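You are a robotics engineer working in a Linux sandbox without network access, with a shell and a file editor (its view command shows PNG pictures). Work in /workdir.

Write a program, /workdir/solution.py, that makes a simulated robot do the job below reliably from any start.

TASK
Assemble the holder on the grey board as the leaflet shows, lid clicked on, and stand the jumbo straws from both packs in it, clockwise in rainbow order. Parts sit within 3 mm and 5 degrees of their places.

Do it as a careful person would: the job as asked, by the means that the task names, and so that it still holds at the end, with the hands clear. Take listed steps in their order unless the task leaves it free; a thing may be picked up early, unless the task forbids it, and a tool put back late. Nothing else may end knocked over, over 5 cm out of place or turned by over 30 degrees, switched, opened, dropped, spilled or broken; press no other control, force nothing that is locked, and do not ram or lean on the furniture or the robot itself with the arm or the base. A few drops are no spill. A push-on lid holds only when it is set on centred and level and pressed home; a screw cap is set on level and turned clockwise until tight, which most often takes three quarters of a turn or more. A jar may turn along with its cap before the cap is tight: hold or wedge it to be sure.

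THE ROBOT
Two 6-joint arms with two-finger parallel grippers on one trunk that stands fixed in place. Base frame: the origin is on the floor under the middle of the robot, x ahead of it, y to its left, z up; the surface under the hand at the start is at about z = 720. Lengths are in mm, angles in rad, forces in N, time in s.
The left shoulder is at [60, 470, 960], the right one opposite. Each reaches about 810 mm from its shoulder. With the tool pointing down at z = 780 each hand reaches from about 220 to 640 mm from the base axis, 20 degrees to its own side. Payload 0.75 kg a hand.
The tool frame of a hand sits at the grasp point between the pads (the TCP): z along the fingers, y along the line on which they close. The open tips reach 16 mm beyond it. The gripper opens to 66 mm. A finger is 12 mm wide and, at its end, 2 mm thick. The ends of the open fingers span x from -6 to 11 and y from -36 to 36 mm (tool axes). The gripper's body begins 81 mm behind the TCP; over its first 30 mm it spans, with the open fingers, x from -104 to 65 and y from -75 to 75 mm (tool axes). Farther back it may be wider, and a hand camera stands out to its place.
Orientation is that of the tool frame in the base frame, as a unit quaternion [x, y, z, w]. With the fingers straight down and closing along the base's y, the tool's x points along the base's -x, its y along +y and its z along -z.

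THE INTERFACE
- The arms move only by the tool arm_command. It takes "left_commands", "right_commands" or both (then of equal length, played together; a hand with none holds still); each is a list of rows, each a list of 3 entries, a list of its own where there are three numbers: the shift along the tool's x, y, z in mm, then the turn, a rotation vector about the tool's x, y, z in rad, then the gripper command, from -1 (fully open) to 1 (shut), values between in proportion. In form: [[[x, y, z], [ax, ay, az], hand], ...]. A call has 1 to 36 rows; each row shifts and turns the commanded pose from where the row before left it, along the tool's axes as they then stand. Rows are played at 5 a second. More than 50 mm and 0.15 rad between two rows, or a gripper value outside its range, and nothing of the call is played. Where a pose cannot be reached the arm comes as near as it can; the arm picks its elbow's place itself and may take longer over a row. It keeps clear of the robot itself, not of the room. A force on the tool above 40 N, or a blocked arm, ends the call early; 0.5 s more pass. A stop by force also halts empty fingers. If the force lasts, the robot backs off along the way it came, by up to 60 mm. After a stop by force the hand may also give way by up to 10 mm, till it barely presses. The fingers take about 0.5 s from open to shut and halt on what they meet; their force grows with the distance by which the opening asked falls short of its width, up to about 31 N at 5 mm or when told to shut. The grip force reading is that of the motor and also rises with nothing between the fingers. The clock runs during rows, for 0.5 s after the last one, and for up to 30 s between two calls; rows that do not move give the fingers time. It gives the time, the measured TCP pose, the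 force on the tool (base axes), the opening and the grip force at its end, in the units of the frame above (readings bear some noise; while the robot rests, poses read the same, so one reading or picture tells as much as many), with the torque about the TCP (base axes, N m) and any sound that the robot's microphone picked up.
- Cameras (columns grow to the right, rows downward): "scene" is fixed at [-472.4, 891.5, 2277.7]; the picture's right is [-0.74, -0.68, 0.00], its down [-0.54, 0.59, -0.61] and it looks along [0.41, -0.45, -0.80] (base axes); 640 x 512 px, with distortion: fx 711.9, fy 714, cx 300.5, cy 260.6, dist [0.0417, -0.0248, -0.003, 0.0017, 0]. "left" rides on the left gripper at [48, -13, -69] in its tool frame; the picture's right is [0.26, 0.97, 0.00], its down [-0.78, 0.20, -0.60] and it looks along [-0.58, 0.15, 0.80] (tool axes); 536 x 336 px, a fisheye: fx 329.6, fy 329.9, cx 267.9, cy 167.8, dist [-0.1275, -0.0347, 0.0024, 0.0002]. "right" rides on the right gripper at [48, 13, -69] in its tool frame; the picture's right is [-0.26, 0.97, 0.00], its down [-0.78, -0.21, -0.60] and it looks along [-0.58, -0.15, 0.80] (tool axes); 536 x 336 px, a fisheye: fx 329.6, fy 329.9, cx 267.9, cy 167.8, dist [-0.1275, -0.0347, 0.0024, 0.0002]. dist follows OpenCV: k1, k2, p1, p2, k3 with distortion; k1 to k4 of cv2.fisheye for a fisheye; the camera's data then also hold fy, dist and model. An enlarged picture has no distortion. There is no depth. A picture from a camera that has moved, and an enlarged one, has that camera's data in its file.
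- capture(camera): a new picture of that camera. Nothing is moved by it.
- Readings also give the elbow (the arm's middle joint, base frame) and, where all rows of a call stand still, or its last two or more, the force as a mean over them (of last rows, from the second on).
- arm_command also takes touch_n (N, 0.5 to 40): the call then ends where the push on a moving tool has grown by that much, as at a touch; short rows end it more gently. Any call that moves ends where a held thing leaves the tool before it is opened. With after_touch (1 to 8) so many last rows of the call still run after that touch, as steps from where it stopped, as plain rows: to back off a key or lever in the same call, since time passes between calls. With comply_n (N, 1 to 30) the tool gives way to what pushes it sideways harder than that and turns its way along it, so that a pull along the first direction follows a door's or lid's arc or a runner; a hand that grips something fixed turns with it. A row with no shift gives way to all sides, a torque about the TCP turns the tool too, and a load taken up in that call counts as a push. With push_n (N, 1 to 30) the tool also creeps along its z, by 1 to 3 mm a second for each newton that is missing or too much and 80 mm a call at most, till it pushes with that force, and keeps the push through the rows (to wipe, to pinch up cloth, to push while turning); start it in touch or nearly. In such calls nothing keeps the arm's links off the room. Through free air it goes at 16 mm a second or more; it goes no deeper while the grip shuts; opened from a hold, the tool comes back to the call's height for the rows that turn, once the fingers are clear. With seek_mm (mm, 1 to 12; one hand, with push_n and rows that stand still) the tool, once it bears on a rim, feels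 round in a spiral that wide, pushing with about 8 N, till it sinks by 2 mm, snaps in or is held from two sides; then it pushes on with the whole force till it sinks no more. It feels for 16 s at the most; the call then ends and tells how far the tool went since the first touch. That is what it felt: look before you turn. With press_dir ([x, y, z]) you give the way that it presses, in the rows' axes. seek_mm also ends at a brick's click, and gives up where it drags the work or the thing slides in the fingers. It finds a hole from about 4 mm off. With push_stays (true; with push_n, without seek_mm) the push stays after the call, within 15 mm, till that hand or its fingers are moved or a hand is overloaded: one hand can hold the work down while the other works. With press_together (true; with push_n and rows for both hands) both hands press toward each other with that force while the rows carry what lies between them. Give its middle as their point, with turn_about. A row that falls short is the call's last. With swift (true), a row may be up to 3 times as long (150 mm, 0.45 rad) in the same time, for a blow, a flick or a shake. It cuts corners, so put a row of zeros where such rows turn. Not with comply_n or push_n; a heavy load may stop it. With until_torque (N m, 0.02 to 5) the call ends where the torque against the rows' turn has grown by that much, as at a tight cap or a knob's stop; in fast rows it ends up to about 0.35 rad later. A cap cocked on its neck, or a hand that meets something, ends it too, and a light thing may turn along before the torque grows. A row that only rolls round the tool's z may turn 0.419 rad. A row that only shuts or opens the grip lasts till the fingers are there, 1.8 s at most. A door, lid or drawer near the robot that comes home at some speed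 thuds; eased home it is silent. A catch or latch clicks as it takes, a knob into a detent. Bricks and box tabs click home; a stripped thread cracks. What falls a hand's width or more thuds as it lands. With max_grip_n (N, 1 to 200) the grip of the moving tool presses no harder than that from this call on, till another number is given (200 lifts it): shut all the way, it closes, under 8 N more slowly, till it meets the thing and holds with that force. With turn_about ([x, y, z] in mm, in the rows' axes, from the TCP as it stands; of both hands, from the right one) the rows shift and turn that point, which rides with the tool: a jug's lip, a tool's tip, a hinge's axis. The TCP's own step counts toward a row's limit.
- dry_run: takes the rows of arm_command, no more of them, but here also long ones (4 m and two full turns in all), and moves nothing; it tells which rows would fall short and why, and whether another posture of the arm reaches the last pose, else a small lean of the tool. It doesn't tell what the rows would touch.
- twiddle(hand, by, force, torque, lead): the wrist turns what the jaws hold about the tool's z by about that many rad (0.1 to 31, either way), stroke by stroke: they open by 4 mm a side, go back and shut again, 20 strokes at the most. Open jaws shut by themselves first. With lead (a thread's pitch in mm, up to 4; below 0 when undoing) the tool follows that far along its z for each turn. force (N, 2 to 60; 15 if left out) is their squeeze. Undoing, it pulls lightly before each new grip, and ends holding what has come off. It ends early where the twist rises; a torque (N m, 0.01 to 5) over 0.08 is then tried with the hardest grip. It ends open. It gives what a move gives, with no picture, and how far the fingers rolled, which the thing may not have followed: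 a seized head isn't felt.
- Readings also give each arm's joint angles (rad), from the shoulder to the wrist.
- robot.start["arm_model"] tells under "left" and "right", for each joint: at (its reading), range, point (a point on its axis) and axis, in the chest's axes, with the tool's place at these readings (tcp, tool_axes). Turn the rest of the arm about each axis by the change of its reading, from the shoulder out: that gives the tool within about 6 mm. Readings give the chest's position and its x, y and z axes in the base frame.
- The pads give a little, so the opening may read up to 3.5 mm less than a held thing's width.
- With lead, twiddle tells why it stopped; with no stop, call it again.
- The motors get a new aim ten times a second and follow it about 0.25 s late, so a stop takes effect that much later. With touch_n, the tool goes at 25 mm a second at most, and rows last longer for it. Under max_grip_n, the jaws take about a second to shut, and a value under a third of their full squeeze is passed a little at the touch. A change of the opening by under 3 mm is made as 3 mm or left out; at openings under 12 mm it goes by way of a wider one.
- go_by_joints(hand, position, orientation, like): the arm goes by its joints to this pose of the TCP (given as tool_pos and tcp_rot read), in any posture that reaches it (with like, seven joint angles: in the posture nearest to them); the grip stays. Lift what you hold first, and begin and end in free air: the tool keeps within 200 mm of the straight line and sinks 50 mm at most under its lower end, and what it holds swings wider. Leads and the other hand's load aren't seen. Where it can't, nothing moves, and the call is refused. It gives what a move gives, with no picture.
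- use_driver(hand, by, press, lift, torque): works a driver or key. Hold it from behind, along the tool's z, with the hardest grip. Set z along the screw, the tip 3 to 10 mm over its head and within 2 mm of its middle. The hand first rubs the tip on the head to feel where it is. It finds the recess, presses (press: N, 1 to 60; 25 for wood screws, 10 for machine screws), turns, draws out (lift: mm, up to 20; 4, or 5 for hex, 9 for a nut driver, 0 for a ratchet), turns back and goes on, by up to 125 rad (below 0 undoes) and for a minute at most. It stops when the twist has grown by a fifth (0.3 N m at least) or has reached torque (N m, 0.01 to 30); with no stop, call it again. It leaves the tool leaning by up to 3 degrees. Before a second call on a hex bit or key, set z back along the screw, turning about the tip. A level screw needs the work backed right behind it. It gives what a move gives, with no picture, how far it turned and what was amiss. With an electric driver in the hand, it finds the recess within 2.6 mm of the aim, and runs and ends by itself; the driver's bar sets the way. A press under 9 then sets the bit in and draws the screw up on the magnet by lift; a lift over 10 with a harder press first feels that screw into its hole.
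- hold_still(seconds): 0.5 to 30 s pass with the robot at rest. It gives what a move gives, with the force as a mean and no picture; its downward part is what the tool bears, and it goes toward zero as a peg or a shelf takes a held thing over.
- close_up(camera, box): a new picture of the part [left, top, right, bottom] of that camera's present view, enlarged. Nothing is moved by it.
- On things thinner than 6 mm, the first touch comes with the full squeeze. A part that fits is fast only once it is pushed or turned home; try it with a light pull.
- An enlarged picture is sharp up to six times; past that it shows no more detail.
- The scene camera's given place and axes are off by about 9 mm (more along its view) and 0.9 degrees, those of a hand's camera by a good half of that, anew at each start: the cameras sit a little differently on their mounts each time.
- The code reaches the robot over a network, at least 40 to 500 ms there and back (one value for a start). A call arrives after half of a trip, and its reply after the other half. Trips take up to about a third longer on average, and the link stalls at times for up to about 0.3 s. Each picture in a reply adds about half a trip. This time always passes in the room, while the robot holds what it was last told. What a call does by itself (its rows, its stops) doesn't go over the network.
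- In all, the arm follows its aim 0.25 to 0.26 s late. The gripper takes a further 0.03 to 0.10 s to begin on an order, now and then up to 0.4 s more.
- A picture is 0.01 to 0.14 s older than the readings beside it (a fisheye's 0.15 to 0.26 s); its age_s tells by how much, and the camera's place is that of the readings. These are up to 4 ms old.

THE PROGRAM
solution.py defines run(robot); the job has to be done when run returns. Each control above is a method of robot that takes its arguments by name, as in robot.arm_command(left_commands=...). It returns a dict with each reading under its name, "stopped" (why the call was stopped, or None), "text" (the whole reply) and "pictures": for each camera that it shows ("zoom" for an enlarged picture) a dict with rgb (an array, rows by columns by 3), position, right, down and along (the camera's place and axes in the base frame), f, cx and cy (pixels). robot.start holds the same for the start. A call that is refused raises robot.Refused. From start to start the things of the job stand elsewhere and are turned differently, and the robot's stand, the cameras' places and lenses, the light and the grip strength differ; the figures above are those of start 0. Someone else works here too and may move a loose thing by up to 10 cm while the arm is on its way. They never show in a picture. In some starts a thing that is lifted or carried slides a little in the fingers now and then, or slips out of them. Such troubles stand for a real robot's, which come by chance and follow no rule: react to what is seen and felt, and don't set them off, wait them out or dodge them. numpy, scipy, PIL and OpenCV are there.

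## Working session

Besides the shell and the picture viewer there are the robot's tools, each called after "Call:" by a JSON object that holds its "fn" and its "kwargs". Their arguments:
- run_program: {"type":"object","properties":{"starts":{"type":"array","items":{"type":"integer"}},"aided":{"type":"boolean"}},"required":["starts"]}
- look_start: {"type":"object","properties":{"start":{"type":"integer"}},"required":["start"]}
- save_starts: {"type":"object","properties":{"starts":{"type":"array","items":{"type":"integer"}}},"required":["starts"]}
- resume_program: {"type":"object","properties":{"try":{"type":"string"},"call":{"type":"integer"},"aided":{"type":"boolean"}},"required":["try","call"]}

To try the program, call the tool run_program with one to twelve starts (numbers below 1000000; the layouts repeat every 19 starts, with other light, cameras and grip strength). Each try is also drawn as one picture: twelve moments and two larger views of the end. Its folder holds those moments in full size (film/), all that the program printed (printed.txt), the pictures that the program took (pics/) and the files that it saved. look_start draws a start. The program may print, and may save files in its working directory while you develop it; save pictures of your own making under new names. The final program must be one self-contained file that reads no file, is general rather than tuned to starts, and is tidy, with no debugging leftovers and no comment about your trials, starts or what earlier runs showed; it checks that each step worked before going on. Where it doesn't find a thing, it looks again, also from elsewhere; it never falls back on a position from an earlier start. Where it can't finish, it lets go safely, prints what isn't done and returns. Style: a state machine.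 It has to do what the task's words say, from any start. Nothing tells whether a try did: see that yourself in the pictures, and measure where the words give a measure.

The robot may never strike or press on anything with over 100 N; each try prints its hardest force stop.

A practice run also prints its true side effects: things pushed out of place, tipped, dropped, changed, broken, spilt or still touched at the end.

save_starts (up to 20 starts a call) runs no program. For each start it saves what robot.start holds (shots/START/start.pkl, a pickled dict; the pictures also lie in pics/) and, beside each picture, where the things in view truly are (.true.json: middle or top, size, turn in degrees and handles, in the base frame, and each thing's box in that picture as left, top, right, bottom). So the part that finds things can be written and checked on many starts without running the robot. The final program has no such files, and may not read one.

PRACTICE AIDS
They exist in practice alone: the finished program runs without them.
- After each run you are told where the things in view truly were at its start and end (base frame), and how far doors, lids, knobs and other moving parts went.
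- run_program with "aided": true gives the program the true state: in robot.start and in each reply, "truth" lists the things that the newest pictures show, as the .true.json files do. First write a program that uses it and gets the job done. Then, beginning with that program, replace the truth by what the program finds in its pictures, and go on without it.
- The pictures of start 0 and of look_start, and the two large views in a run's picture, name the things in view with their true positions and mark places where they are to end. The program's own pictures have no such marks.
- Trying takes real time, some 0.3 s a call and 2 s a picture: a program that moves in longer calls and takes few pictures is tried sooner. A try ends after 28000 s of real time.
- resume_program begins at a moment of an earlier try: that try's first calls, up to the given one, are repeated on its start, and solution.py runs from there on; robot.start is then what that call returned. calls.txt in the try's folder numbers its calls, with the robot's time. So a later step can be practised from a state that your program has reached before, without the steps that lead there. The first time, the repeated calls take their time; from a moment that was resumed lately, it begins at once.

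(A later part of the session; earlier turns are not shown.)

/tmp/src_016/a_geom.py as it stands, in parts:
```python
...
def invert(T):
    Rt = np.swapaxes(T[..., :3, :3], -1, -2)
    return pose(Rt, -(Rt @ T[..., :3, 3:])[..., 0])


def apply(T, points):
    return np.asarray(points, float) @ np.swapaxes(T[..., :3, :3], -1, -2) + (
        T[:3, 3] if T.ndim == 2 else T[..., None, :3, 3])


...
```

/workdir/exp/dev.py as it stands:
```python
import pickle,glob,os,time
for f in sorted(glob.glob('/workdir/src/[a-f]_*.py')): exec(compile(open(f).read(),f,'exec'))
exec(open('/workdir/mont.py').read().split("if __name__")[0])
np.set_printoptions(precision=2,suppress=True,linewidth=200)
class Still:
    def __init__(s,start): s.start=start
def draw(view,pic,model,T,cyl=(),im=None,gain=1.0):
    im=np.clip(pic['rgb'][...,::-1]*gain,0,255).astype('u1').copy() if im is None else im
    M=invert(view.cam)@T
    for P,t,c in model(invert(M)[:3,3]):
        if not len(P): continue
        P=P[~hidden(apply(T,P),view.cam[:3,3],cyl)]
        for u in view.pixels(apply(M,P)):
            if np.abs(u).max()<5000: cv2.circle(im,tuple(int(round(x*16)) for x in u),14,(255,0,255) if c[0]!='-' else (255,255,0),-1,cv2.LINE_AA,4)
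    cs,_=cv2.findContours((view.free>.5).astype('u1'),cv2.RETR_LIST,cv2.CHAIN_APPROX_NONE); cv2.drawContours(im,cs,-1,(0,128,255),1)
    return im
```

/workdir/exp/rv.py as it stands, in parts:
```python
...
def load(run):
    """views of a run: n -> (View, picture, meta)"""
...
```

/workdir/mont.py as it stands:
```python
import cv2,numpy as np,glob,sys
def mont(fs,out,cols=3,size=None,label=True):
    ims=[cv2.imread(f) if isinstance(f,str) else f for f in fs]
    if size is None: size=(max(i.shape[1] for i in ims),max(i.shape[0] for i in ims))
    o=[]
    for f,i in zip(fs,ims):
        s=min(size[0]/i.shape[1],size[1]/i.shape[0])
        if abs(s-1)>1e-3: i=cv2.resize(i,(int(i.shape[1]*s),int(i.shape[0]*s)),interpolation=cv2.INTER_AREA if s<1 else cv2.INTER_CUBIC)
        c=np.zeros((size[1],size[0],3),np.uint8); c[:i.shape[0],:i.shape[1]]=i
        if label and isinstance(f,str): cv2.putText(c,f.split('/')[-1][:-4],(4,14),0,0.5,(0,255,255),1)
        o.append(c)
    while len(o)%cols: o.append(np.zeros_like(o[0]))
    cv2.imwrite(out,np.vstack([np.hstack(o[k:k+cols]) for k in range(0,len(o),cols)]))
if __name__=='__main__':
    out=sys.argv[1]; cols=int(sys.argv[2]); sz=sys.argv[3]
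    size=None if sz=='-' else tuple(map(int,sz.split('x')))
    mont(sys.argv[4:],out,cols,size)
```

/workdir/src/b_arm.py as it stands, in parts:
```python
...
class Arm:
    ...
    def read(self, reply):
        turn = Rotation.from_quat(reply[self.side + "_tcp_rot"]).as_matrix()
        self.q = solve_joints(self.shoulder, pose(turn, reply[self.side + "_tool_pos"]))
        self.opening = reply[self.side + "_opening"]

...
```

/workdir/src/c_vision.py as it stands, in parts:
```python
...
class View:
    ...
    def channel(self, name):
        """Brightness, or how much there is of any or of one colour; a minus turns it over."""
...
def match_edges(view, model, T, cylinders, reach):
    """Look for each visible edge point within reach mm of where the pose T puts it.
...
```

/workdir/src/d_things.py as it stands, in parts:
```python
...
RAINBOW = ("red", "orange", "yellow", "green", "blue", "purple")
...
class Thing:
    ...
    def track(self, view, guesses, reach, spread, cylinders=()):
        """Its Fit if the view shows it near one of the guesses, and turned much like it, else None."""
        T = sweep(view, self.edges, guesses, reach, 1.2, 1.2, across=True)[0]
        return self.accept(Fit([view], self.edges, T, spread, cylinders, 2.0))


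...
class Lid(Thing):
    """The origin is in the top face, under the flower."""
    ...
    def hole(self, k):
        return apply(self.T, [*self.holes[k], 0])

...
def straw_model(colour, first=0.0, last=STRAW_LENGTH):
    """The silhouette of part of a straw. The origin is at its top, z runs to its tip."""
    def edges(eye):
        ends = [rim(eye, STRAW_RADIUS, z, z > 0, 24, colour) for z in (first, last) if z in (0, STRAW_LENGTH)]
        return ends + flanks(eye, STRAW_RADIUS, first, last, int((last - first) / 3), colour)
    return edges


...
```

View /tmp/m.jpg

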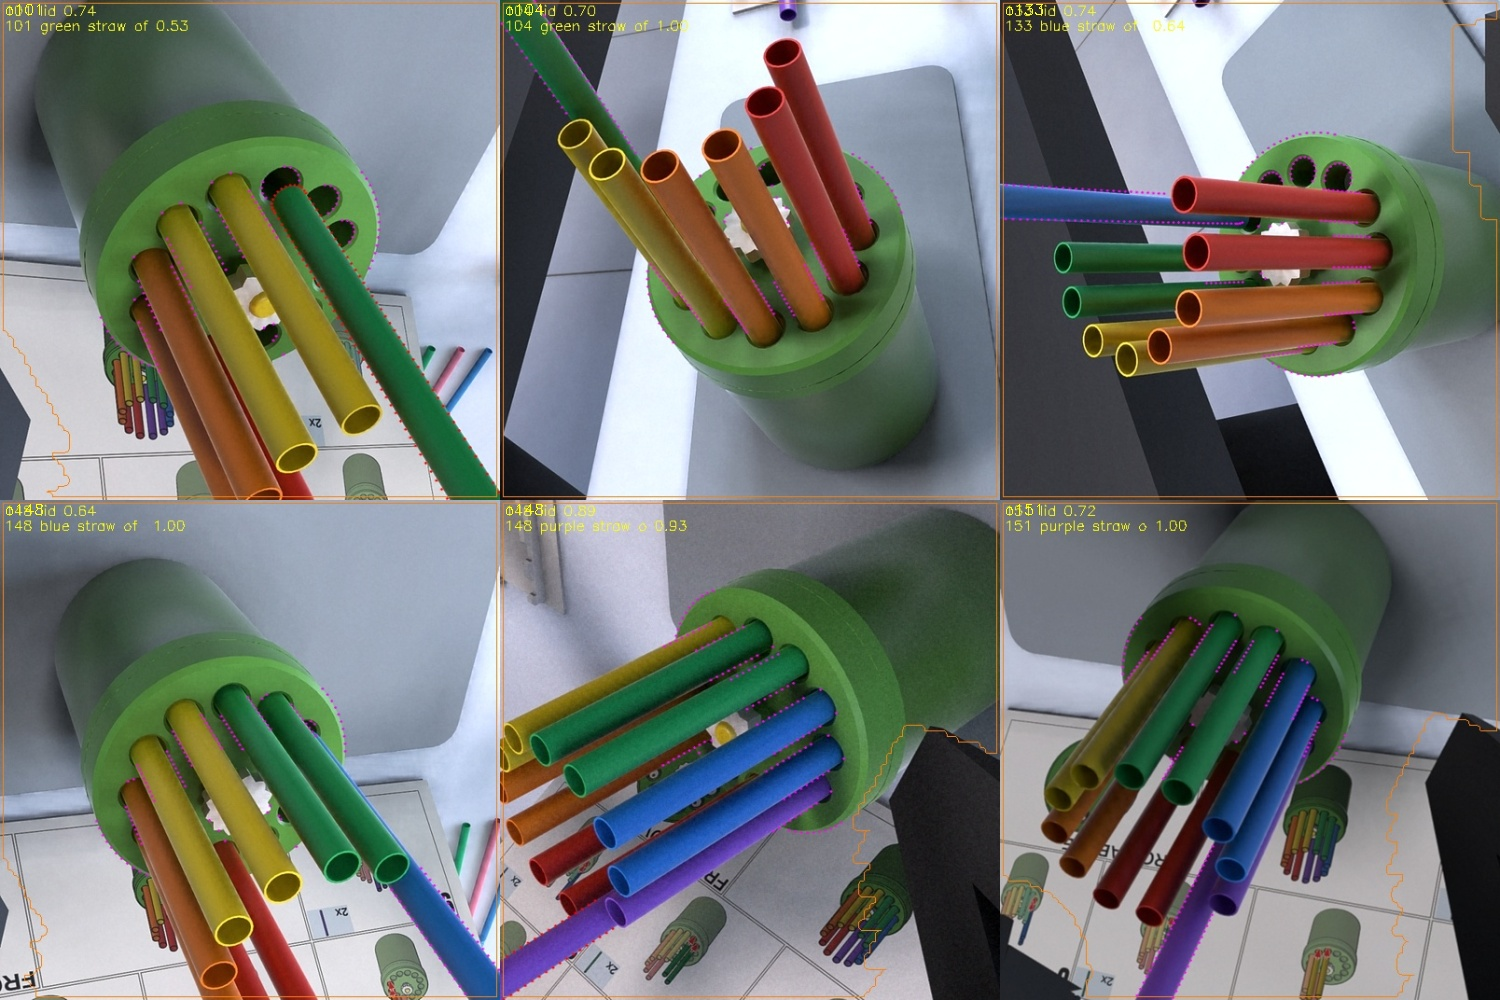

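```bash
cd /workdir && grep -B16 -A22 "SETBACK.*does not go" runs/018_start3/log.txt | cut -c1-150; echo; grep -B24 -A12 "SETBACK the lid is no longer" runs/018_start0/log.txt | cut -c1-150
```

```text
[837] == carry purple straw of the left pack t=1151
[839] == align purple straw of the left pack t=1156
[842]   v137 right track lid: ok share 0.85 n 116 at [305.5   6.7 846.1] off [ 0.  -0.1 -0.3 -1.3 -0.2  0.1] 0.2s
[842]   v137 right track purple straw o: ok share 1.00 n 124 at [ 339.8   58.6 1090.7] off [ 1.2  1.4 -0.  -4.6  6.1  0.9] 0.1s
[845]   v138 right track lid: ok share 0.71 n 85 at [306.3   5.8 846.8] off [ 0.2 -0.  -0.2  0.9  0.8  0.8] 0.2s
[845]   v138 right track purple straw o: ok share 1.00 n 114 at [ 337.4   70.3 1094.1] off [ 1.1 -3.  -0.   6.4  2.  -1.5] 0.1s
[845]   fit/fuse v[137, 138] share 1.00 n 237 off [ 0.  -0.   0.   0.1 -0.   0. ] doubt 0.41
[845]   hold [12.3 -0.2  0.3] r[ 103.5    0.2 -146.9] open 10.9
[845] == straighten purple straw of the left pack t=1171
[846]   settle False in 0: [-3.1  0.8 -2.5] -> [-3.1  0.8 -2.5]
[846] == stand_straw purple straw of the left pack t=1172
[848]   settle True in 1: [-2.7 -0.9  0. ] -> [ 0.2 -0.8  1.8]
[850]   v139 right track lid: ok share 0.70 n 83 at [306.2   5.8 847.2] off [ 0.2 -0.1 -0.4  0.9  0.7  1.2] 0.2s
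[850]   v139 right track purple straw o: ok share 0.98 n 65 at [ 322.2   39.5 1064.2] off [-0.1 -0.1 -0.   1.1  0.2 -1.5] 0.0s
[850]   settle True in 0: [ 0.1 -0.4 -2.2] -> [ 0.1 -0.4 -2.2]
[851]   settle False in 0: [ -1.1   7.4 -12.9] -> [ -1.1   7.4 -12.9]
[851]   SETBACK the purple straw of the left pack does not go into its hole
[851] == recover purple straw of the left pack t=1179
[853] == choose purple straw of the left pack t=1182
[853] == carry purple straw of the left pack t=1182
[854] == align purple straw of the left pack t=1183
[857]   v140 right track lid: ok share 0.84 n 114 at [305.5   6.6 846. ] off [ 0.  -0.1  0.1  0.1 -0.  -0. ] 0.2s
[857]   v140 right track purple straw o: ok share 1.00 n 124 at [ 339.6   60.  1095.2] off [ 1.1  1.4 -0.  -5.2  4.5 -2. ] 0.1s
[860]   v141 right track lid: ok share 0.85 n 110 at [306.3   6.1 846.1] off [0.1 0.1 0.4 0.6 0.8 0.1] 0.2s
[860]   v141 right track purple straw o: ok share 1.00 n 104 at [ 334.2   61.  1088. ] off [-0.2  3.9  0.1 -5.5 -0.2  5.8] 0.1s
[860]   fit/fuse v[140, 141] share 1.00 n 224 off [ 0. -0. -0.  0. -0. -0.] doubt 0.51
[860]   hold [14.3 -0.8  0.5] r[ 104.4    0.1 -146.3] open 10.9
[860] == straighten purple straw of the left pack t=1199
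[861]   settle True in 0: [-0.7 -0.1  0.3] -> [-0.7 -0.1  0.3]
[861] == stand_straw purple straw of the left pack t=1200
[863]   settle True in 1: [ 0.9 -1.3 -1.2] -> [0.2 0.  0.4]
[865]   v142 right track lid: ok share 0.68 n 90 at [306.5   7.4 845.3] off [ 0.2 -0.  -0.  -0.7  1.1 -0.7] 0.2s
[865]   v142 right track purple straw o: ok share 1.00 n 70 at [ 322.7   37.1 1063.2] off [-0.1  0.2  0.  -0.2 -0.7  0.6] 0.0s
[865]   settle True in 0: [ 0.3 -0.4 -1.2] -> [ 0.3 -0.4 -1.2]
[866]   settle True in 0: [ 0.3  0.4 -1.6] -> [ 0.3  0.4 -1.6]
[867]   settle True in 0: [ 1.2  1.4 -0.9] -> [ 1.2  1.4 -0.9]
[868]   settle True in 0: [-0.   0.8 -0.6] -> [-0.   0.8 -0.6]
[871] == check_straw purple straw of the left pack t=1215
[873]   v143 right track lid: ok share 0.70 n 99 at [306.5   7.1 845.3] off [ 0.1 -0.  -0.3 -0.5  1.  -0.7] 0.2s

[677]   settle True in 0: [ 1.3 -1.5  0.4] -> [ 1.3 -1.5  0.4]
[679]   settle True in 1: [ 2.5 -2.2  1.3] -> [1.1 0.  1.4]
[682] == check_straw green straw of the left pack t=974
[684]   v116 right track lid: ok share 0.70 n 80 at [329.8  54.  846.1] off [ 0.3  0.2  0.  -0.8 -1.7  0.1] 0.1s
[684]   fit/stands v[116] share 1.00 n 29 off [ 0.1  0.2 -0.   0.3  0.6  0.8]
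[684]   stands 9 1.0 29 [  0.3   1.2 102.2]
[684] == choose green straw of the left pack t=975
[684] == draw_straw green straw of the right pack t=975
[688]   v117 right right pack: ok share 0.77 n 215 at [ 318.6 -224.4  737.3] off [ 0.8  0.2  0.2  0.8 -1.1  0.3]
[688]   fit/straw_in_pack v[117] share 0.95 n 75 off [-1.6 -0.  -0.  -0.  -1.  -1.8]
[691]   fit/straw_in_pack v[118] share 0.80 n 63 off [-1.6  0.   0.  -0.1 -1.5 -1.3]
[695]   settle True in 2: [-0.1 -0.2  1.8] -> [ 0.9 -0.1  0.7]
[697]   settle True in 1: [-0.2 -0.8 -1.6] -> [0.5 0.1 0.4]
[698]   settle True in 0: [-0.2 -0.5  0.5] -> [-0.2 -0.5  0.5]
[700]   settle True in 0: [1.3 1.3 0.8] -> [1.3 1.3 0.8]
[701]   settle True in 0: [-1.5  0.9 -0.4] -> [-1.5  0.9 -0.4]
[702]   settle True in 0: [-1.7 -0.9  0.8] -> [-1.7 -0.9  0.8]
[703]   settle True in 0: [0.3 1.  0.6] -> [0.3 1.  0.6]
[706]   settle True in 2: [-2.2  2.   1.1] -> [-0.  -0.9 -0. ]
[707] == carry green straw of the right pack t=1003
[709] == align green straw of the right pack t=1008
[712]   v119 left track lid: BAD share 0.20 n 40 at [334.1  51.1 853. ] off [ 0.1  0.1 -4.5  2.2  2.5  7. ] 0.1s
[716]   v120 left track lid: BAD share 0.15 n 34 at [334.5  48.  849.1] off [-0.   0.   0.7  5.3  2.8  3.1] 0.1s
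[719]   v121 left lid: ok share 0.78 n 160 at [333.5  71.9 844.3] off [ -0.1  -0.1  -0.7 -18.6   2.7  -1.7]
[719]   SETBACK the lid is no longer where it was
[719] == recover green straw of the right pack t=1025
[721] == choose green straw of the right pack t=1028
[721] == carry green straw of the right pack t=1028
[722] == align green straw of the right pack t=1029
[725]   v122 left track lid: ok share 0.85 n 194 at [333.5  71.8 844.2] off [-0.   0.1  0.4  0.2  0.  -1.8] 0.1s
[725]   v122 left track green straw of: ok share 0.99 n 110 at [ 269.8  101.9 1095.2] off [ 2.2 -0.8 -0.   1.6  4.7 -4. ] 0.1s
[729]   v123 left track lid: ok share 0.84 n 171 at [333.9  72.  845.7] off [-0.1  0.3 -0.3 -0.2  0.4 -0.3] 0.1s
[729]   v123 left track green straw of: BAD share 0.58 n 72 at [ 274.   102.5 1087. ] off [-0.4 -0.3  0.   2.1  0.4  2.3] 0.1s
[732]   v124 left track lid: ok share 0.80 n 112 at [334.   72.  846.1] off [ 0.   0.2 -0.4 -0.2  0.5  0.1] 0.1s
[732]   v124 left track green straw of: ok share 0.63 n 78 at [ 273.2  103.8 1082.5] off [0.5 0.8 0.  1.  0.6 5.9] 0.1s
[732]   fit/fuse v[122, 124] share 0.78 n 184 off [ 0.  -0.  -0.   0.   0.1  0.2] doubt 0.26
[732]   hold [14.2 -1.6 -0.4] r[  96.7  -11.6 -137.5] open 10.5
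```

```bash
cd /workdir && cat > /tmp/mvs.py <<'E'
import pickle,sys,numpy as np
np.set_printoptions(precision=1,suppress=True,linewidth=200)
M=pickle.load(open(f'/workdir/runs/{sys.argv[1]}/moves.pkl','rb'))
for m in M:
    if int(sys.argv[2])<=m['call']<=int(sys.argv[3]): print(m['call'],m['side'][0],m['rows'],m['T'][:3,3],'F',np.array(m['F']),'lag',(m['aim']-m['q'])*1000,'op',round(m['open'],1))
E
cp /tmp/mvs.py exp/mvs.py; python exp/mvs.py 018_start0 683 716; grep -n "slide_pack" runs/018_start*/log.txt | cut -c1-120; sed -n '684,712p' runs/018_start0/calls.txt | cut -c1-100 | head -8
```

```text
685 l 23 [ 329.8  397.8 1076.9] F [ 1.2 -0.1 -3.6] lag [  9.8 -24.5 -11.    1.2  -1.6  10.2] op 65.9
686 r 20 [ 336.4 -186.9  921.4] F [ 4.9  4.8 -0.6] lag [  2.7 -33.5  -1.6  -1.9   3.7   3.1] op 65.9
689 r 7 [ 261.9 -217.3  801.9] F [-0.5 -0.3  1.5] lag [ 3.1 -6.6  3.7  0.7 11.2  5.1] op 65.9
692 r 1 [ 259.6 -219.5  799.7] F [-0.2 -0.3  0.5] lag [  2.5 -13.4   0.9  -0.    6.1   6. ] op 21.3
693 r 4 [ 259.5 -219.6  761.5] F [1.2 1.3 2.1] lag [  2.2 -13.8   8.2   1.3   5.    5.5] op 21.3
694 r 1 [ 258.9 -220.6  761.5] F [ 3.   2.3 -3.5] lag [  3.3 -40.7   8.3   0.2   7.7   5.7] op 21.3
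695 r 1 [ 258.6 -219.7  762.7] F [ 0.4 -0.2 -4.8] lag [  1.5 -40.7  -0.4   1.8  11.8   0.2] op 21.3
696 r 2 [ 255.2 -223.9  750.3] F [ 0.8 -0.1  3.5] lag [ -2.5 -13.6   7.2   5.    3.5  -7.2] op 21.3
697 r 1 [ 254.5 -224.8  748.4] F [0.1 1.4 1.8] lag [ -3.2 -14.2   6.2   2.2   3.8  -3.6] op 21.3
698 r 2 [ 253.5 -226.   742.7] F [1.  2.5 1.8] lag [ -6.5 -15.3   7.4   5.9   5.2  -8.2] op 21.3
699 r 1 [ 252.9 -227.2  741.3] F [0.3 0.7 1.4] lag [ -3.3 -16.4   1.8   1.9  12.5  -4.7] op 10.5
700 r 1 [ 251.6 -228.5  743.5] F [ 2.4  3.8 -3.8] lag [ -4.8 -35.4   0.9   1.6  12.4  -2.1] op 10.5
701 r 5 [ 258.4 -203.   744.7] F [-2.9 -4.2  1.8] lag [  2.5  -7.7 -14.1   5.1  17.4   3.1] op 10.5
702 r 5 [ 262.7 -176.   743.5] F [-3.8 -3.8  1.1] lag [  2.9 -13.8  -2.6   7.8   9.1  -0.6] op 10.5
703 r 5 [ 264.6 -152.8  743.7] F [-3.2 -4.9  1.6] lag [  4.3 -12.7  -6.7   4.2   7.8   0.4] op 10.5
704 r 5 [ 271.1 -128.7  743.2] F [-3.8 -8.4  4. ] lag [  9.3 -18.4   0.2   6.7  -3.   -1.1] op 10.5
705 r 1 [ 270.9 -128.3  743.3] F [ 0.5 -3.3  0.1] lag [ 13.8 -29.1  -0.4  10.1  -1.   -0.9] op 10.5
706 r 1 [ 268.9 -125.8  744.4] F [-0.4 -2.8 -2.8] lag [ 13.5 -40.1   0.9   7.8   0.5   5.8] op 10.5
707 r 5 [ 266.1 -123.5  792.5] F [ 3.6  6.2 -3.1] lag [  1.  -46.8  12.8   0.2   4.1   4.6] op 10.5
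708 r 6 [ 266.8 -123.4  919.1] F [ 0.4  0.3 -3.8] lag [  0.2 -42.2  -6.3   3.9   9.8   0.8] op 10.5
709 r 17 [ 272.2   81.5 1068.8] F [ 1.2  1.3 -2.9] lag [ -4.  -42.  -15.4  10.2  -1.    7.4] op 10.5
710 l 15 [ 229.2  155.2 1064.4] F [ 0.9 -0.6  3. ] lag [ 2.9  1.1 -3.8 -7.5 -5.8  4.8] op 65.9
713 l 9 [ 226.1  207.2 1048.4] F [-3.9  3.8 -3.6] lag [  0.1  -4.8 -16.2   0.8   2.2  -6.6] op 65.9
714 l 21 [ 458.1  188.8 1096.9] F [-6.   1.6 -1.3] lag [  3.6 -10.8 -13.8 -12.3  -1.3  -0.6] op 65.9
runs/018_start0/log.txt:162:[267] == slide_pack red straw of the right pack t=415
runs/018_start0/log.txt:225:[352] == slide_pack orange straw of the left pack t=527
runs/018_start0/log.txt:271:[418] == slide_pack orange straw of the right pack t=616
runs/018_start0/log.txt:544:[752] == slide_pack blue straw of the left pack t=1076
runs/018_start1/log.txt:172:[294] == slide_pack red straw of the right pack t=453
runs/018_start1/log.txt:273:[409] == slide_pack orange straw of the right pack t=609
runs/018_start1/log.txt:284:[426] == slide_pack orange straw of the right pack t=630
runs/018_start1/log.txt:629:[841] == slide_pack purple straw of the right pack t=1217
runs/018_start1/log.txt:640:[864] == slide_pack purple straw of the right pack t=1238
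runs/018_start3/log.txt:148:[256] == slide_pack red straw of the right pack t=392
runs/018_start3/log.txt:194:[318] == slide_pack orange straw of the left pack t=479
runs/018_start3/log.txt:240:[384] == slide_pack orange straw of the right pack t=558
runs/018_start3/log.txt:251:[401] == slide_pack orange straw of the right pack t=575
runs/018_start3/log.txt:497:[683] == slide_pack blue straw of the left pack t=966
runs/018_start3/log.txt:508:[701] == slide_pack blue straw of the left pack t=984
runs/018_start3/log.txt:519:[718] == slide_pack blue straw of the left pack t=1000
684 1302.2 s close_up
685 1307.9 s arm_command
686 1312.9 s arm_command
687 1314.4 s hold_still
688 1314.6 s close_up
689 1317.1 s arm_command
690 1318.6 s hold_still
691 1318.8 s close_up
```

```bash
cd /workdir && grep -A12 "== draw_straw green straw of the right" runs/018_start7/log.txt | head -24 | cut -c1-150; for s in 0 1 3; do echo "-- $s"; grep -A14 "== slide_pack" runs/018_start$s/log.txt | grep "slide_pack\| pack: " | cut -c1-140; done
```

```text
[531] == draw_straw green straw of the right pack t=775
[535]   v95 right right pack: ok share 0.96 n 221 at [ 483.3 -306.5  735.6] off [ 0.2 -0.4 -0.1  0.4  0.4 -1.4]
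[535]   fit/straw_in_pack v[95] share 0.95 n 19 off [-0.9 -0.   0.  -0.   0.5  0.4]
[535]   SETBACK the green straw of the right pack is not seen in its slot
[535] == recover green straw of the right pack t=783
[537] == choose green straw of the right pack t=784
[537] == draw_straw green straw of the right pack t=784
[540]   v96 right right pack: ok share 0.98 n 224 at [ 483.3 -306.2  735.4] off [ 0.2 -0.5  0.  -0.2  0.  -1.6]
[540]   fit/straw_in_pack v[96] share 0.95 n 18 off [-0.7  0.   0.  -0.   0.8 -0.6]
[540]   SETBACK the green straw of the right pack is not seen in its slot
[540] == recover green straw of the right pack t=786
[542] == choose green straw of the right pack t=788
[542] == draw_straw green straw of the right pack t=788
[545]   v97 right right pack: ok share 0.96 n 217 at [ 483.5 -306.4  735.7] off [ 0.2 -0.4 -0.   0.1  0.2 -1.3]
[545]   fit/straw_in_pack v[97] share 1.00 n 14 off [-0.6  0.  -0.  -0.  -0.7 -1. ]
[545]   SETBACK the green straw of the right pack is not seen in its slot
[545] == recover green straw of the right pack t=790
[547] == choose green straw of the right pack t=791
[547] == draw_straw green straw of the right pack t=791
[550]   v98 right right pack: ok share 0.97 n 221 at [ 483.4 -306.3  735.5] off [ 0.2 -0.4 -0.  -0.  -0.1 -1.5]
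[550]   fit/straw_in_pack v[98] share 1.00 n 16 off [-0.8  0.  -0.  -0.   0.9 -0.6]
[550]   SETBACK the green straw of the right pack is not seen in its slot
[550] == recover green straw of the right pack t=794
[552] == choose green straw of the right pack t=795
-- 0
[267] == slide_pack red straw of the right pack t=415
[289]   v59 right right pack: ok share 0.83 n 388 at [ 342.7 -228.9  733.8] off [-0.4 -0.9 -5.8 -5.1  6.5 -3.2]
[352] == slide_pack orange straw of the left pack t=527
[373]   v70 left left pack: ok share 0.87 n 353 at [334.9 313.8 735.7] off [-0.1 -0.4  4.7 -0.3 -9.3 -1.3]
[418] == slide_pack orange straw of the right pack t=616
[438]   v78 right right pack: ok share 0.75 n 303 at [ 320.4 -223.6  738.5] off [ 0.8  0.6 -0.9 -0.2  4.8  1.5]
[752] == slide_pack blue straw of the left pack t=1076
[769]   v129 left left pack: ok share 0.99 n 215 at [319.5 311.3 739.7] off [-0.5  0.8  1.6 -2.7 -3.8  2.7]
-- 1
[294] == slide_pack red straw of the right pack t=453
[311]   v65 right right pack: ok share 0.89 n 403 at [ 515.6 -180.   736.7] off [-0.4 -0.1 -2.7  2.1  8.8 -0.3]
[409] == slide_pack orange straw of the right pack t=609
[426]   v83 right right pack: ok share 0.69 n 273 at [ 495.4 -187.6  737. ] off [-0.5  0.  -2.4 -1.8  8.2 -0. ]
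[426] == slide_pack orange straw of the right pack t=630
[444]   v85 right right pack: ok share 0.68 n 266 at [ 491.9 -188.6  742.1] off [ 0.   1.4 -1.5 -1.7  4.6  5.1]
[841] == slide_pack purple straw of the right pack t=1217
[864]   v145 right right pack: ok share 0.99 n 154 at [ 482.5 -200.   736.1] off [ 0.7  0.1 -2.5 -2.7  4.1 -0.9]
[864] == slide_pack purple straw of the right pack t=1238
[885]   v147 right right pack: ok share 1.00 n 155 at [ 481.9 -201.7  736. ] off [ 0.4  0.2 -2.3 -1.2  3.  -1. ]
-- 3
[256] == slide_pack red straw of the right pack t=392
[274]   v57 right right pack: ok share 0.82 n 350 at [ 346.3 -272.4  736. ] off [-0.7 -0.1 -5.7  1.4  9.  -1. ]
[318] == slide_pack orange straw of the left pack t=479
[339]   v65 left left pack: ok share 0.90 n 361 at [352.3 269.9 736. ] off [ -0.2  -0.4   5.5   0.4 -10.3  -1. ]
[384] == slide_pack orange straw of the right pack t=558
[401]   v73 right right pack: ok share 0.61 n 230 at [ 344.4 -272.5  737.8] off [-0.3  0.4 -5.1  1.4  7.1  0.8]
[401] == slide_pack orange straw of the right pack t=575
[418]   v75 right right pack: ok share 0.64 n 237 at [ 336.6 -272.9  737.2] off [-0.2  0.5 -3.4  1.5 -0.8  0.2]
[683] == slide_pack blue straw of the left pack t=966
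[701]   v119 left left pack: ok share 0.97 n 210 at [348.  273.4 738.1] off [-0.1  0.5  4.3  3.4 -5.7  1.1]
[701] == slide_pack blue straw of the left pack t=984
[718]   v121 left left pack: ok share 0.98 n 213 at [347.4 272.3 738.3] off [-0.2  0.1  3.9  2.1 -5.2  1.3]
[718] == slide_pack blue straw of the left pack t=1000
[735]   v123 left left pack: ok share 0.98 n 213 at [346.5 272.5 739.1] off [-0.2  0.3  3.6  2.3 -4.2  2.1]
```

```bash
cd /workdir && python mont.py /tmp/m.jpg 3 500x500 runs/018_start7/o095.jpg runs/018_start1/o083.jpg runs/018_start1/o085.jpg runs/018_start3/o073.jpg runs/018_start3/o123.jpg runs/018_start0/o059.jpg
```

```text
(no output)
```

View /tmp/m.jpg

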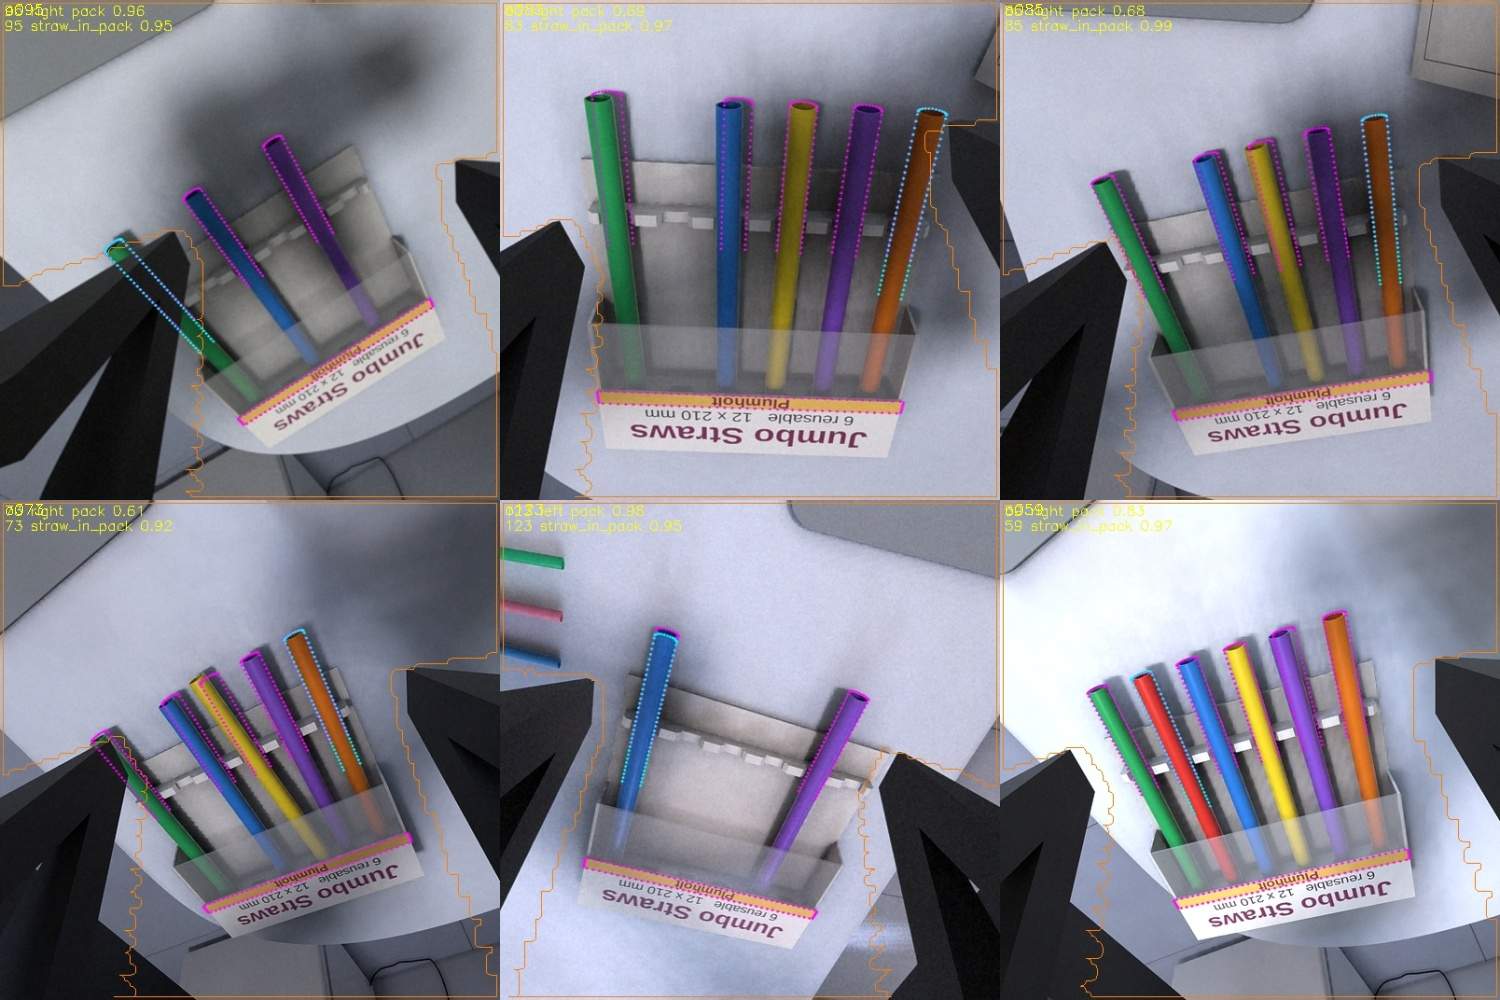

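```bash
cd /workdir && cat exp/rv.py | cut -c1-220
```

```text
exec(open('/workdir/exp/rect.py').read()); exec(open('/workdir/exp/dev.py').read())
import json
def load(run):
    """views of a run: n -> (View, picture, meta)"""
    M=pickle.load(open(f'/workdir/runs/{run}/views.pkl','rb')); fs=sorted(glob.glob(f'/workdir/runs/{run}/pics/*zoom.png')); st=int(run.split('start')[1])
    start=pickle.load(open(f'/workdir/shots/{st%19}/start.pkl','rb'))
    def get(n):
        m=M[n]; pic=json.load(open(fs[n-1][:-4]+'.json')); pic['rgb']=cv2.imread(fs[n-1])[...,::-1]; pic.update(f=m['f'],cx=m['centre'][0],cy=m['centre'][1])
        a=Arm(Still(start),m['side']); o=Arm(Still(start),'left' if m['side']=='right' else 'right')
        a.errors,a.opening,o.errors,o.opening,o.q=m['errors'],m['opening'],m['oerr'],m['oopen'],m['oq']
        a.other=o; v=View(a,pic); v.cam=m['cam']; v.free=v.past_hands(); return v,pic,m
    return get
```

```bash
cd /workdir && cat exp/rect.py | head -20 | cut -c1-200; cat exp/dev.py | head -30 | cut -c1-200; cat > /tmp/t1.py <<'E'
exec(open('/workdir/exp/rv.py').read())
g=load('018_start0')
out=[]
for n in (101,108):
    v,pic,m=g(n)
    ch=v.channel('green'); h=v.channel('holder')
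    out.append(np.hstack([pic['rgb'][...,::-1],cv2.cvtColor(np.clip(ch*300,0,255).astype('u1'),8),cv2.cvtColor(np.clip(h*300,0,255).astype('u1'),8)]))
cv2.imwrite('/tmp/m.jpg',cv2.resize(np.vstack(out),(1400,933)))
E
python /tmp/t1.py
```

```text
import pickle
exec(open('src/a_geom.py').read()); exec(open('src/b_arm.py').read()); exec(open('mont.py').read().split("if __name__")[0])
def rect(pic,cam,plane,xr,yr,s,grid=10,gain=1.0):
    u,v=np.meshgrid(np.arange(xr[0],xr[1],1/s),np.arange(yr[1],yr[0],-1/s))
    X=apply(invert(cam)@plane,np.stack([u,v,0*u],-1).reshape(-1,3)).reshape(u.shape+(3,))
    im=cv2.remap(pic['rgb'][...,::-1].copy(),(X[...,0]/X[...,2]*pic['f']+pic['cx']).astype('f4'),(X[...,1]/X[...,2]*pic['f']+pic['cy']).astype('f4'),cv2.INTER_CUBIC)
    im=np.clip(im*gain,0,255).astype('u1'); o=im.copy()
    for x in range(int(np.ceil(xr[0]/grid))*grid,xr[1],grid):
        c=int((x-xr[0])*s); cv2.line(o,(c,0),(c,o.shape[0]),(0,255,255) if x%(5*grid)==0 else (255,255,0))
    for y in range(int(np.ceil(yr[0]/grid))*grid,yr[1],grid):
        c=int((yr[1]-y)*s); cv2.line(o,(0,c),(o.shape[1],c),(0,255,255) if y%(5*grid)==0 else (255,255,0))
    im=cv2.addWeighted(im,.8,o,.2,0)
    for x in range(int(np.ceil(xr[0]/grid/2))*grid*2,xr[1],2*grid): cv2.putText(im,str(x),(int((x-xr[0])*s)-8,12),0,.36,(0,0,255))
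    for y in range(int(np.ceil(yr[0]/grid/2))*grid*2,yr[1],2*grid): cv2.putText(im,str(y),(0,int((yr[1]-y)*s)+4),0,.36,(0,0,255))
    return im
import pickle,glob,os,time
for f in sorted(glob.glob('/workdir/src/[a-f]_*.py')): exec(compile(open(f).read(),f,'exec'))
exec(open('/workdir/mont.py').read().split("if __name__")[0])
np.set_printoptions(precision=2,suppress=True,linewidth=200)
class Still:
    def __init__(s,start): s.start=start
def draw(view,pic,model,T,cyl=(),im=None,gain=1.0):
    im=np.clip(pic['rgb'][...,::-1]*gain,0,255).astype('u1').copy() if im is None else im
    M=invert(view.cam)@T
    for P,t,c in model(invert(M)[:3,3]):
        if not len(P): continue
        P=P[~hidden(apply(T,P),view.cam[:3,3],cyl)]
        for u in view.pixels(apply(M,P)):
            if np.abs(u).max()<5000: cv2.circle(im,tuple(int(round(x*16)) for x in u),14,(255,0,255) if c[0]!='-' else (255,255,0),-1,cv2.LINE_AA,4)
    cs,_=cv2.findContours((view.free>.5).astype('u1'),cv2.RETR_LIST,cv2.CHAIN_APPROX_NONE); cv2.drawContours(im,cs,-1,(0,128,255),1)
    return im
```

View /tmp/m.jpg

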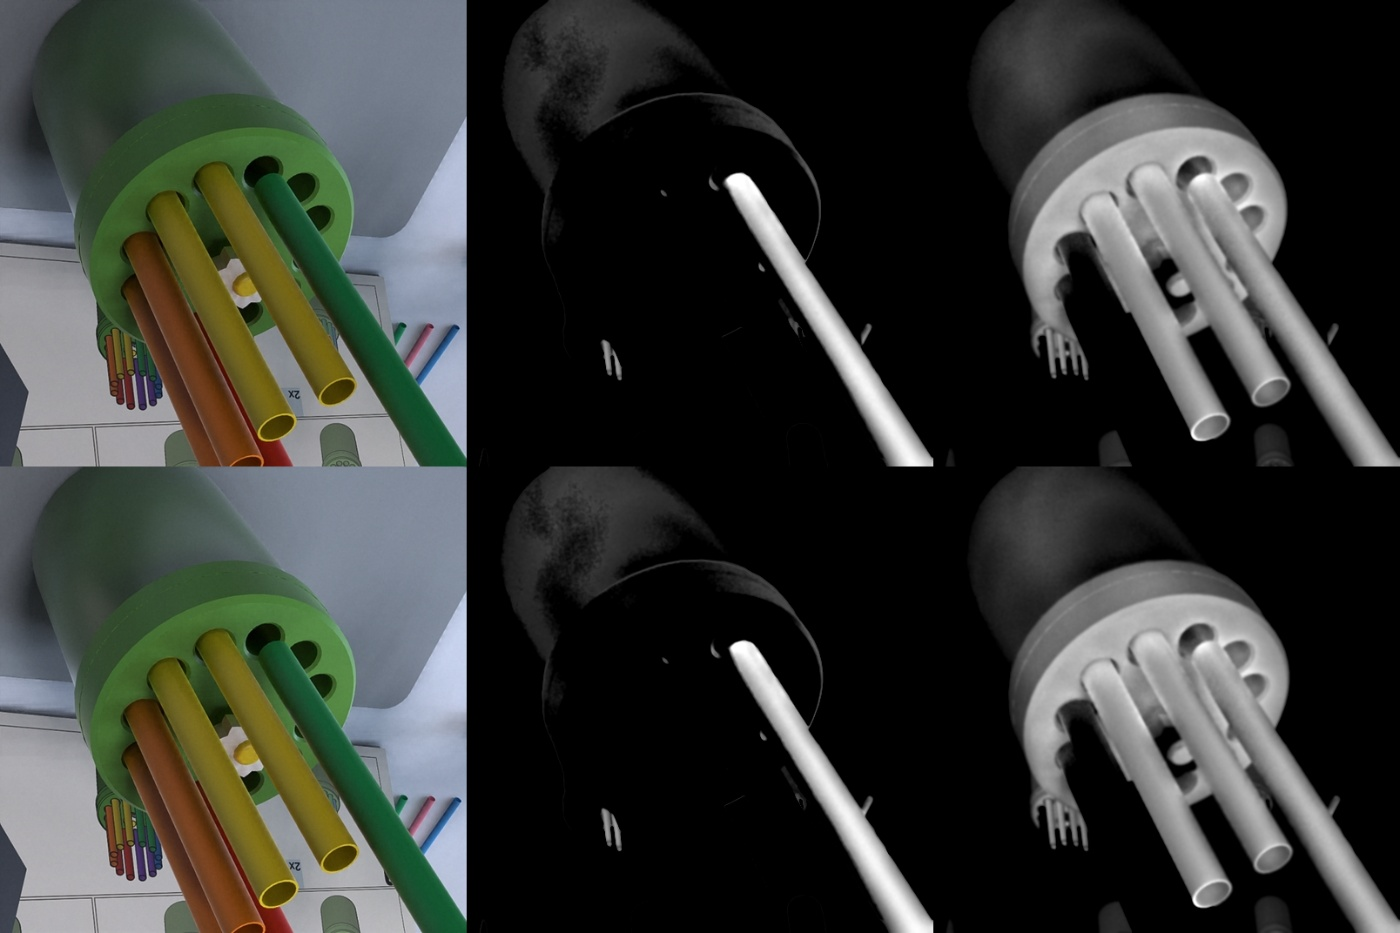

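```bash
cd /workdir && cat > /tmp/t1.py <<'E'
exec(open('/workdir/exp/rv.py').read())
g=load('018_start0')
for n in (101,108,133,139):
    v,pic,m=g(n)
    name,guesses,reach,spread,cyl=m['tracks'][0]
    import re
    col=m['tracks'][1][0].split()[0]
    lid=Lid(); lid.T=guesses[0]; lid.height=846
    holes=[k for k in range(12) if any(np.linalg.norm(c[0][:2,3]-lid.hole(k)[:2])<3 for c in m['tracks'][1][4])]
    k0=[k for k in holes if (k+1)%12 not in holes][0]
    lid.straws={(k0-i)%12:RAINBOW[i//2] for i in range(len(holes))}
    f=lid.track(v,guesses,reach,spread,cyl); v.cam=lid.T@invert(f.T)@v.cam
    name,guesses,reach,spread,cyl=m['tracks'][1]
    found,exp=match_edges(v,straw_model(col,40),guesses[0],cyl,4.0)
    print(n,col,'px/mm',v.f/np.linalg.norm(apply(guesses[0],[0,0,150])-v.cam[:3,3]),exp)
    for o,s,h in found: print('  ',len(o),o[::3].round(1))
E
python /tmp/t1.py
```

```text
101 green px/mm 3.631918787366073 94
   13 [-11.3 -10.1   1.7   2.4   1.2]
   41 [-2.1 -1.9 -1.7 -1.1 -1.2 -0.2 -0.1 -0.3 -0.1  1.   1.3  2.   1.9  2. ]
   40 [-11.4  -9.8  -8.9  -9.3   5.3 -10.   -9.5  -9.7 -10.1  -9.6  -9.7  -7.   -4.1  -2.7]
108 green px/mm 3.6596652401227 94
   13 [-12.4  -9.2   1.    2.3   2.1]
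   41 [-1.4 -1.1 -0.8 -0.5 -0.3  0.5  0.6  0.8  0.1  1.9  2.   2.7  2.7  2.7]
   40 [-10.6 -10.1  -9.8 -10.5   7.5 -10.2 -10.1 -10.1 -10.1 -10.2  -9.2  -6.6  -4.2  -1.1]
133 blue px/mm 2.620049704762915 60
   3 [-0.8]
   31 [-1.  -1.  -1.  -1.  -1.3 -1.7 -2.5 -3.7 -5.6 -5.1 -6.4]
   26 [1.  1.3 1.2 1.5 1.8 1.6 1.7 1.9 1.7]
139 blue px/mm 2.604379804354596 60
   3 [-1.8]
   31 [-0.5 -0.8 -0.5 -2.1 -2.6 -3.3 -3.  -3.9 -5.  -5.  -4.5]
   26 [0.5 0.5 0.6 0.6 0.7 1.2 1.1 1.  1. ]
```

```bash
cd /workdir && cat > /tmp/t2.py <<'E'
exec(open('/workdir/exp/rv.py').read())
g=load('018_start0')
ims=[]
for n,box in ((101,(300,190,540,430)),(133,(100,120,340,360))):
    v,pic,m=g(n); col=m['tracks'][1][0].split()[0]
    s=pic['rgb'].shape[0]/540
    x0,y0,x1,y1=[int(b*s) for b in box]
    a=np.clip(pic['rgb'][y0:y1,x0:x1,::-1]*1.6,0,255).astype('u1'); ch=cv2.cvtColor(np.clip(v.channel(col)[y0:y1,x0:x1]*200,0,255).astype('u1'),8)
    ims.append(cv2.resize(np.hstack([a,ch]),(1200,600),interpolation=cv2.INTER_CUBIC)); print(pic['rgb'].shape)
cv2.imwrite('/tmp/m.jpg',np.vstack(ims))
E
python /tmp/t2.py
```

```text
(536, 536, 3)
(536, 536, 3)
```

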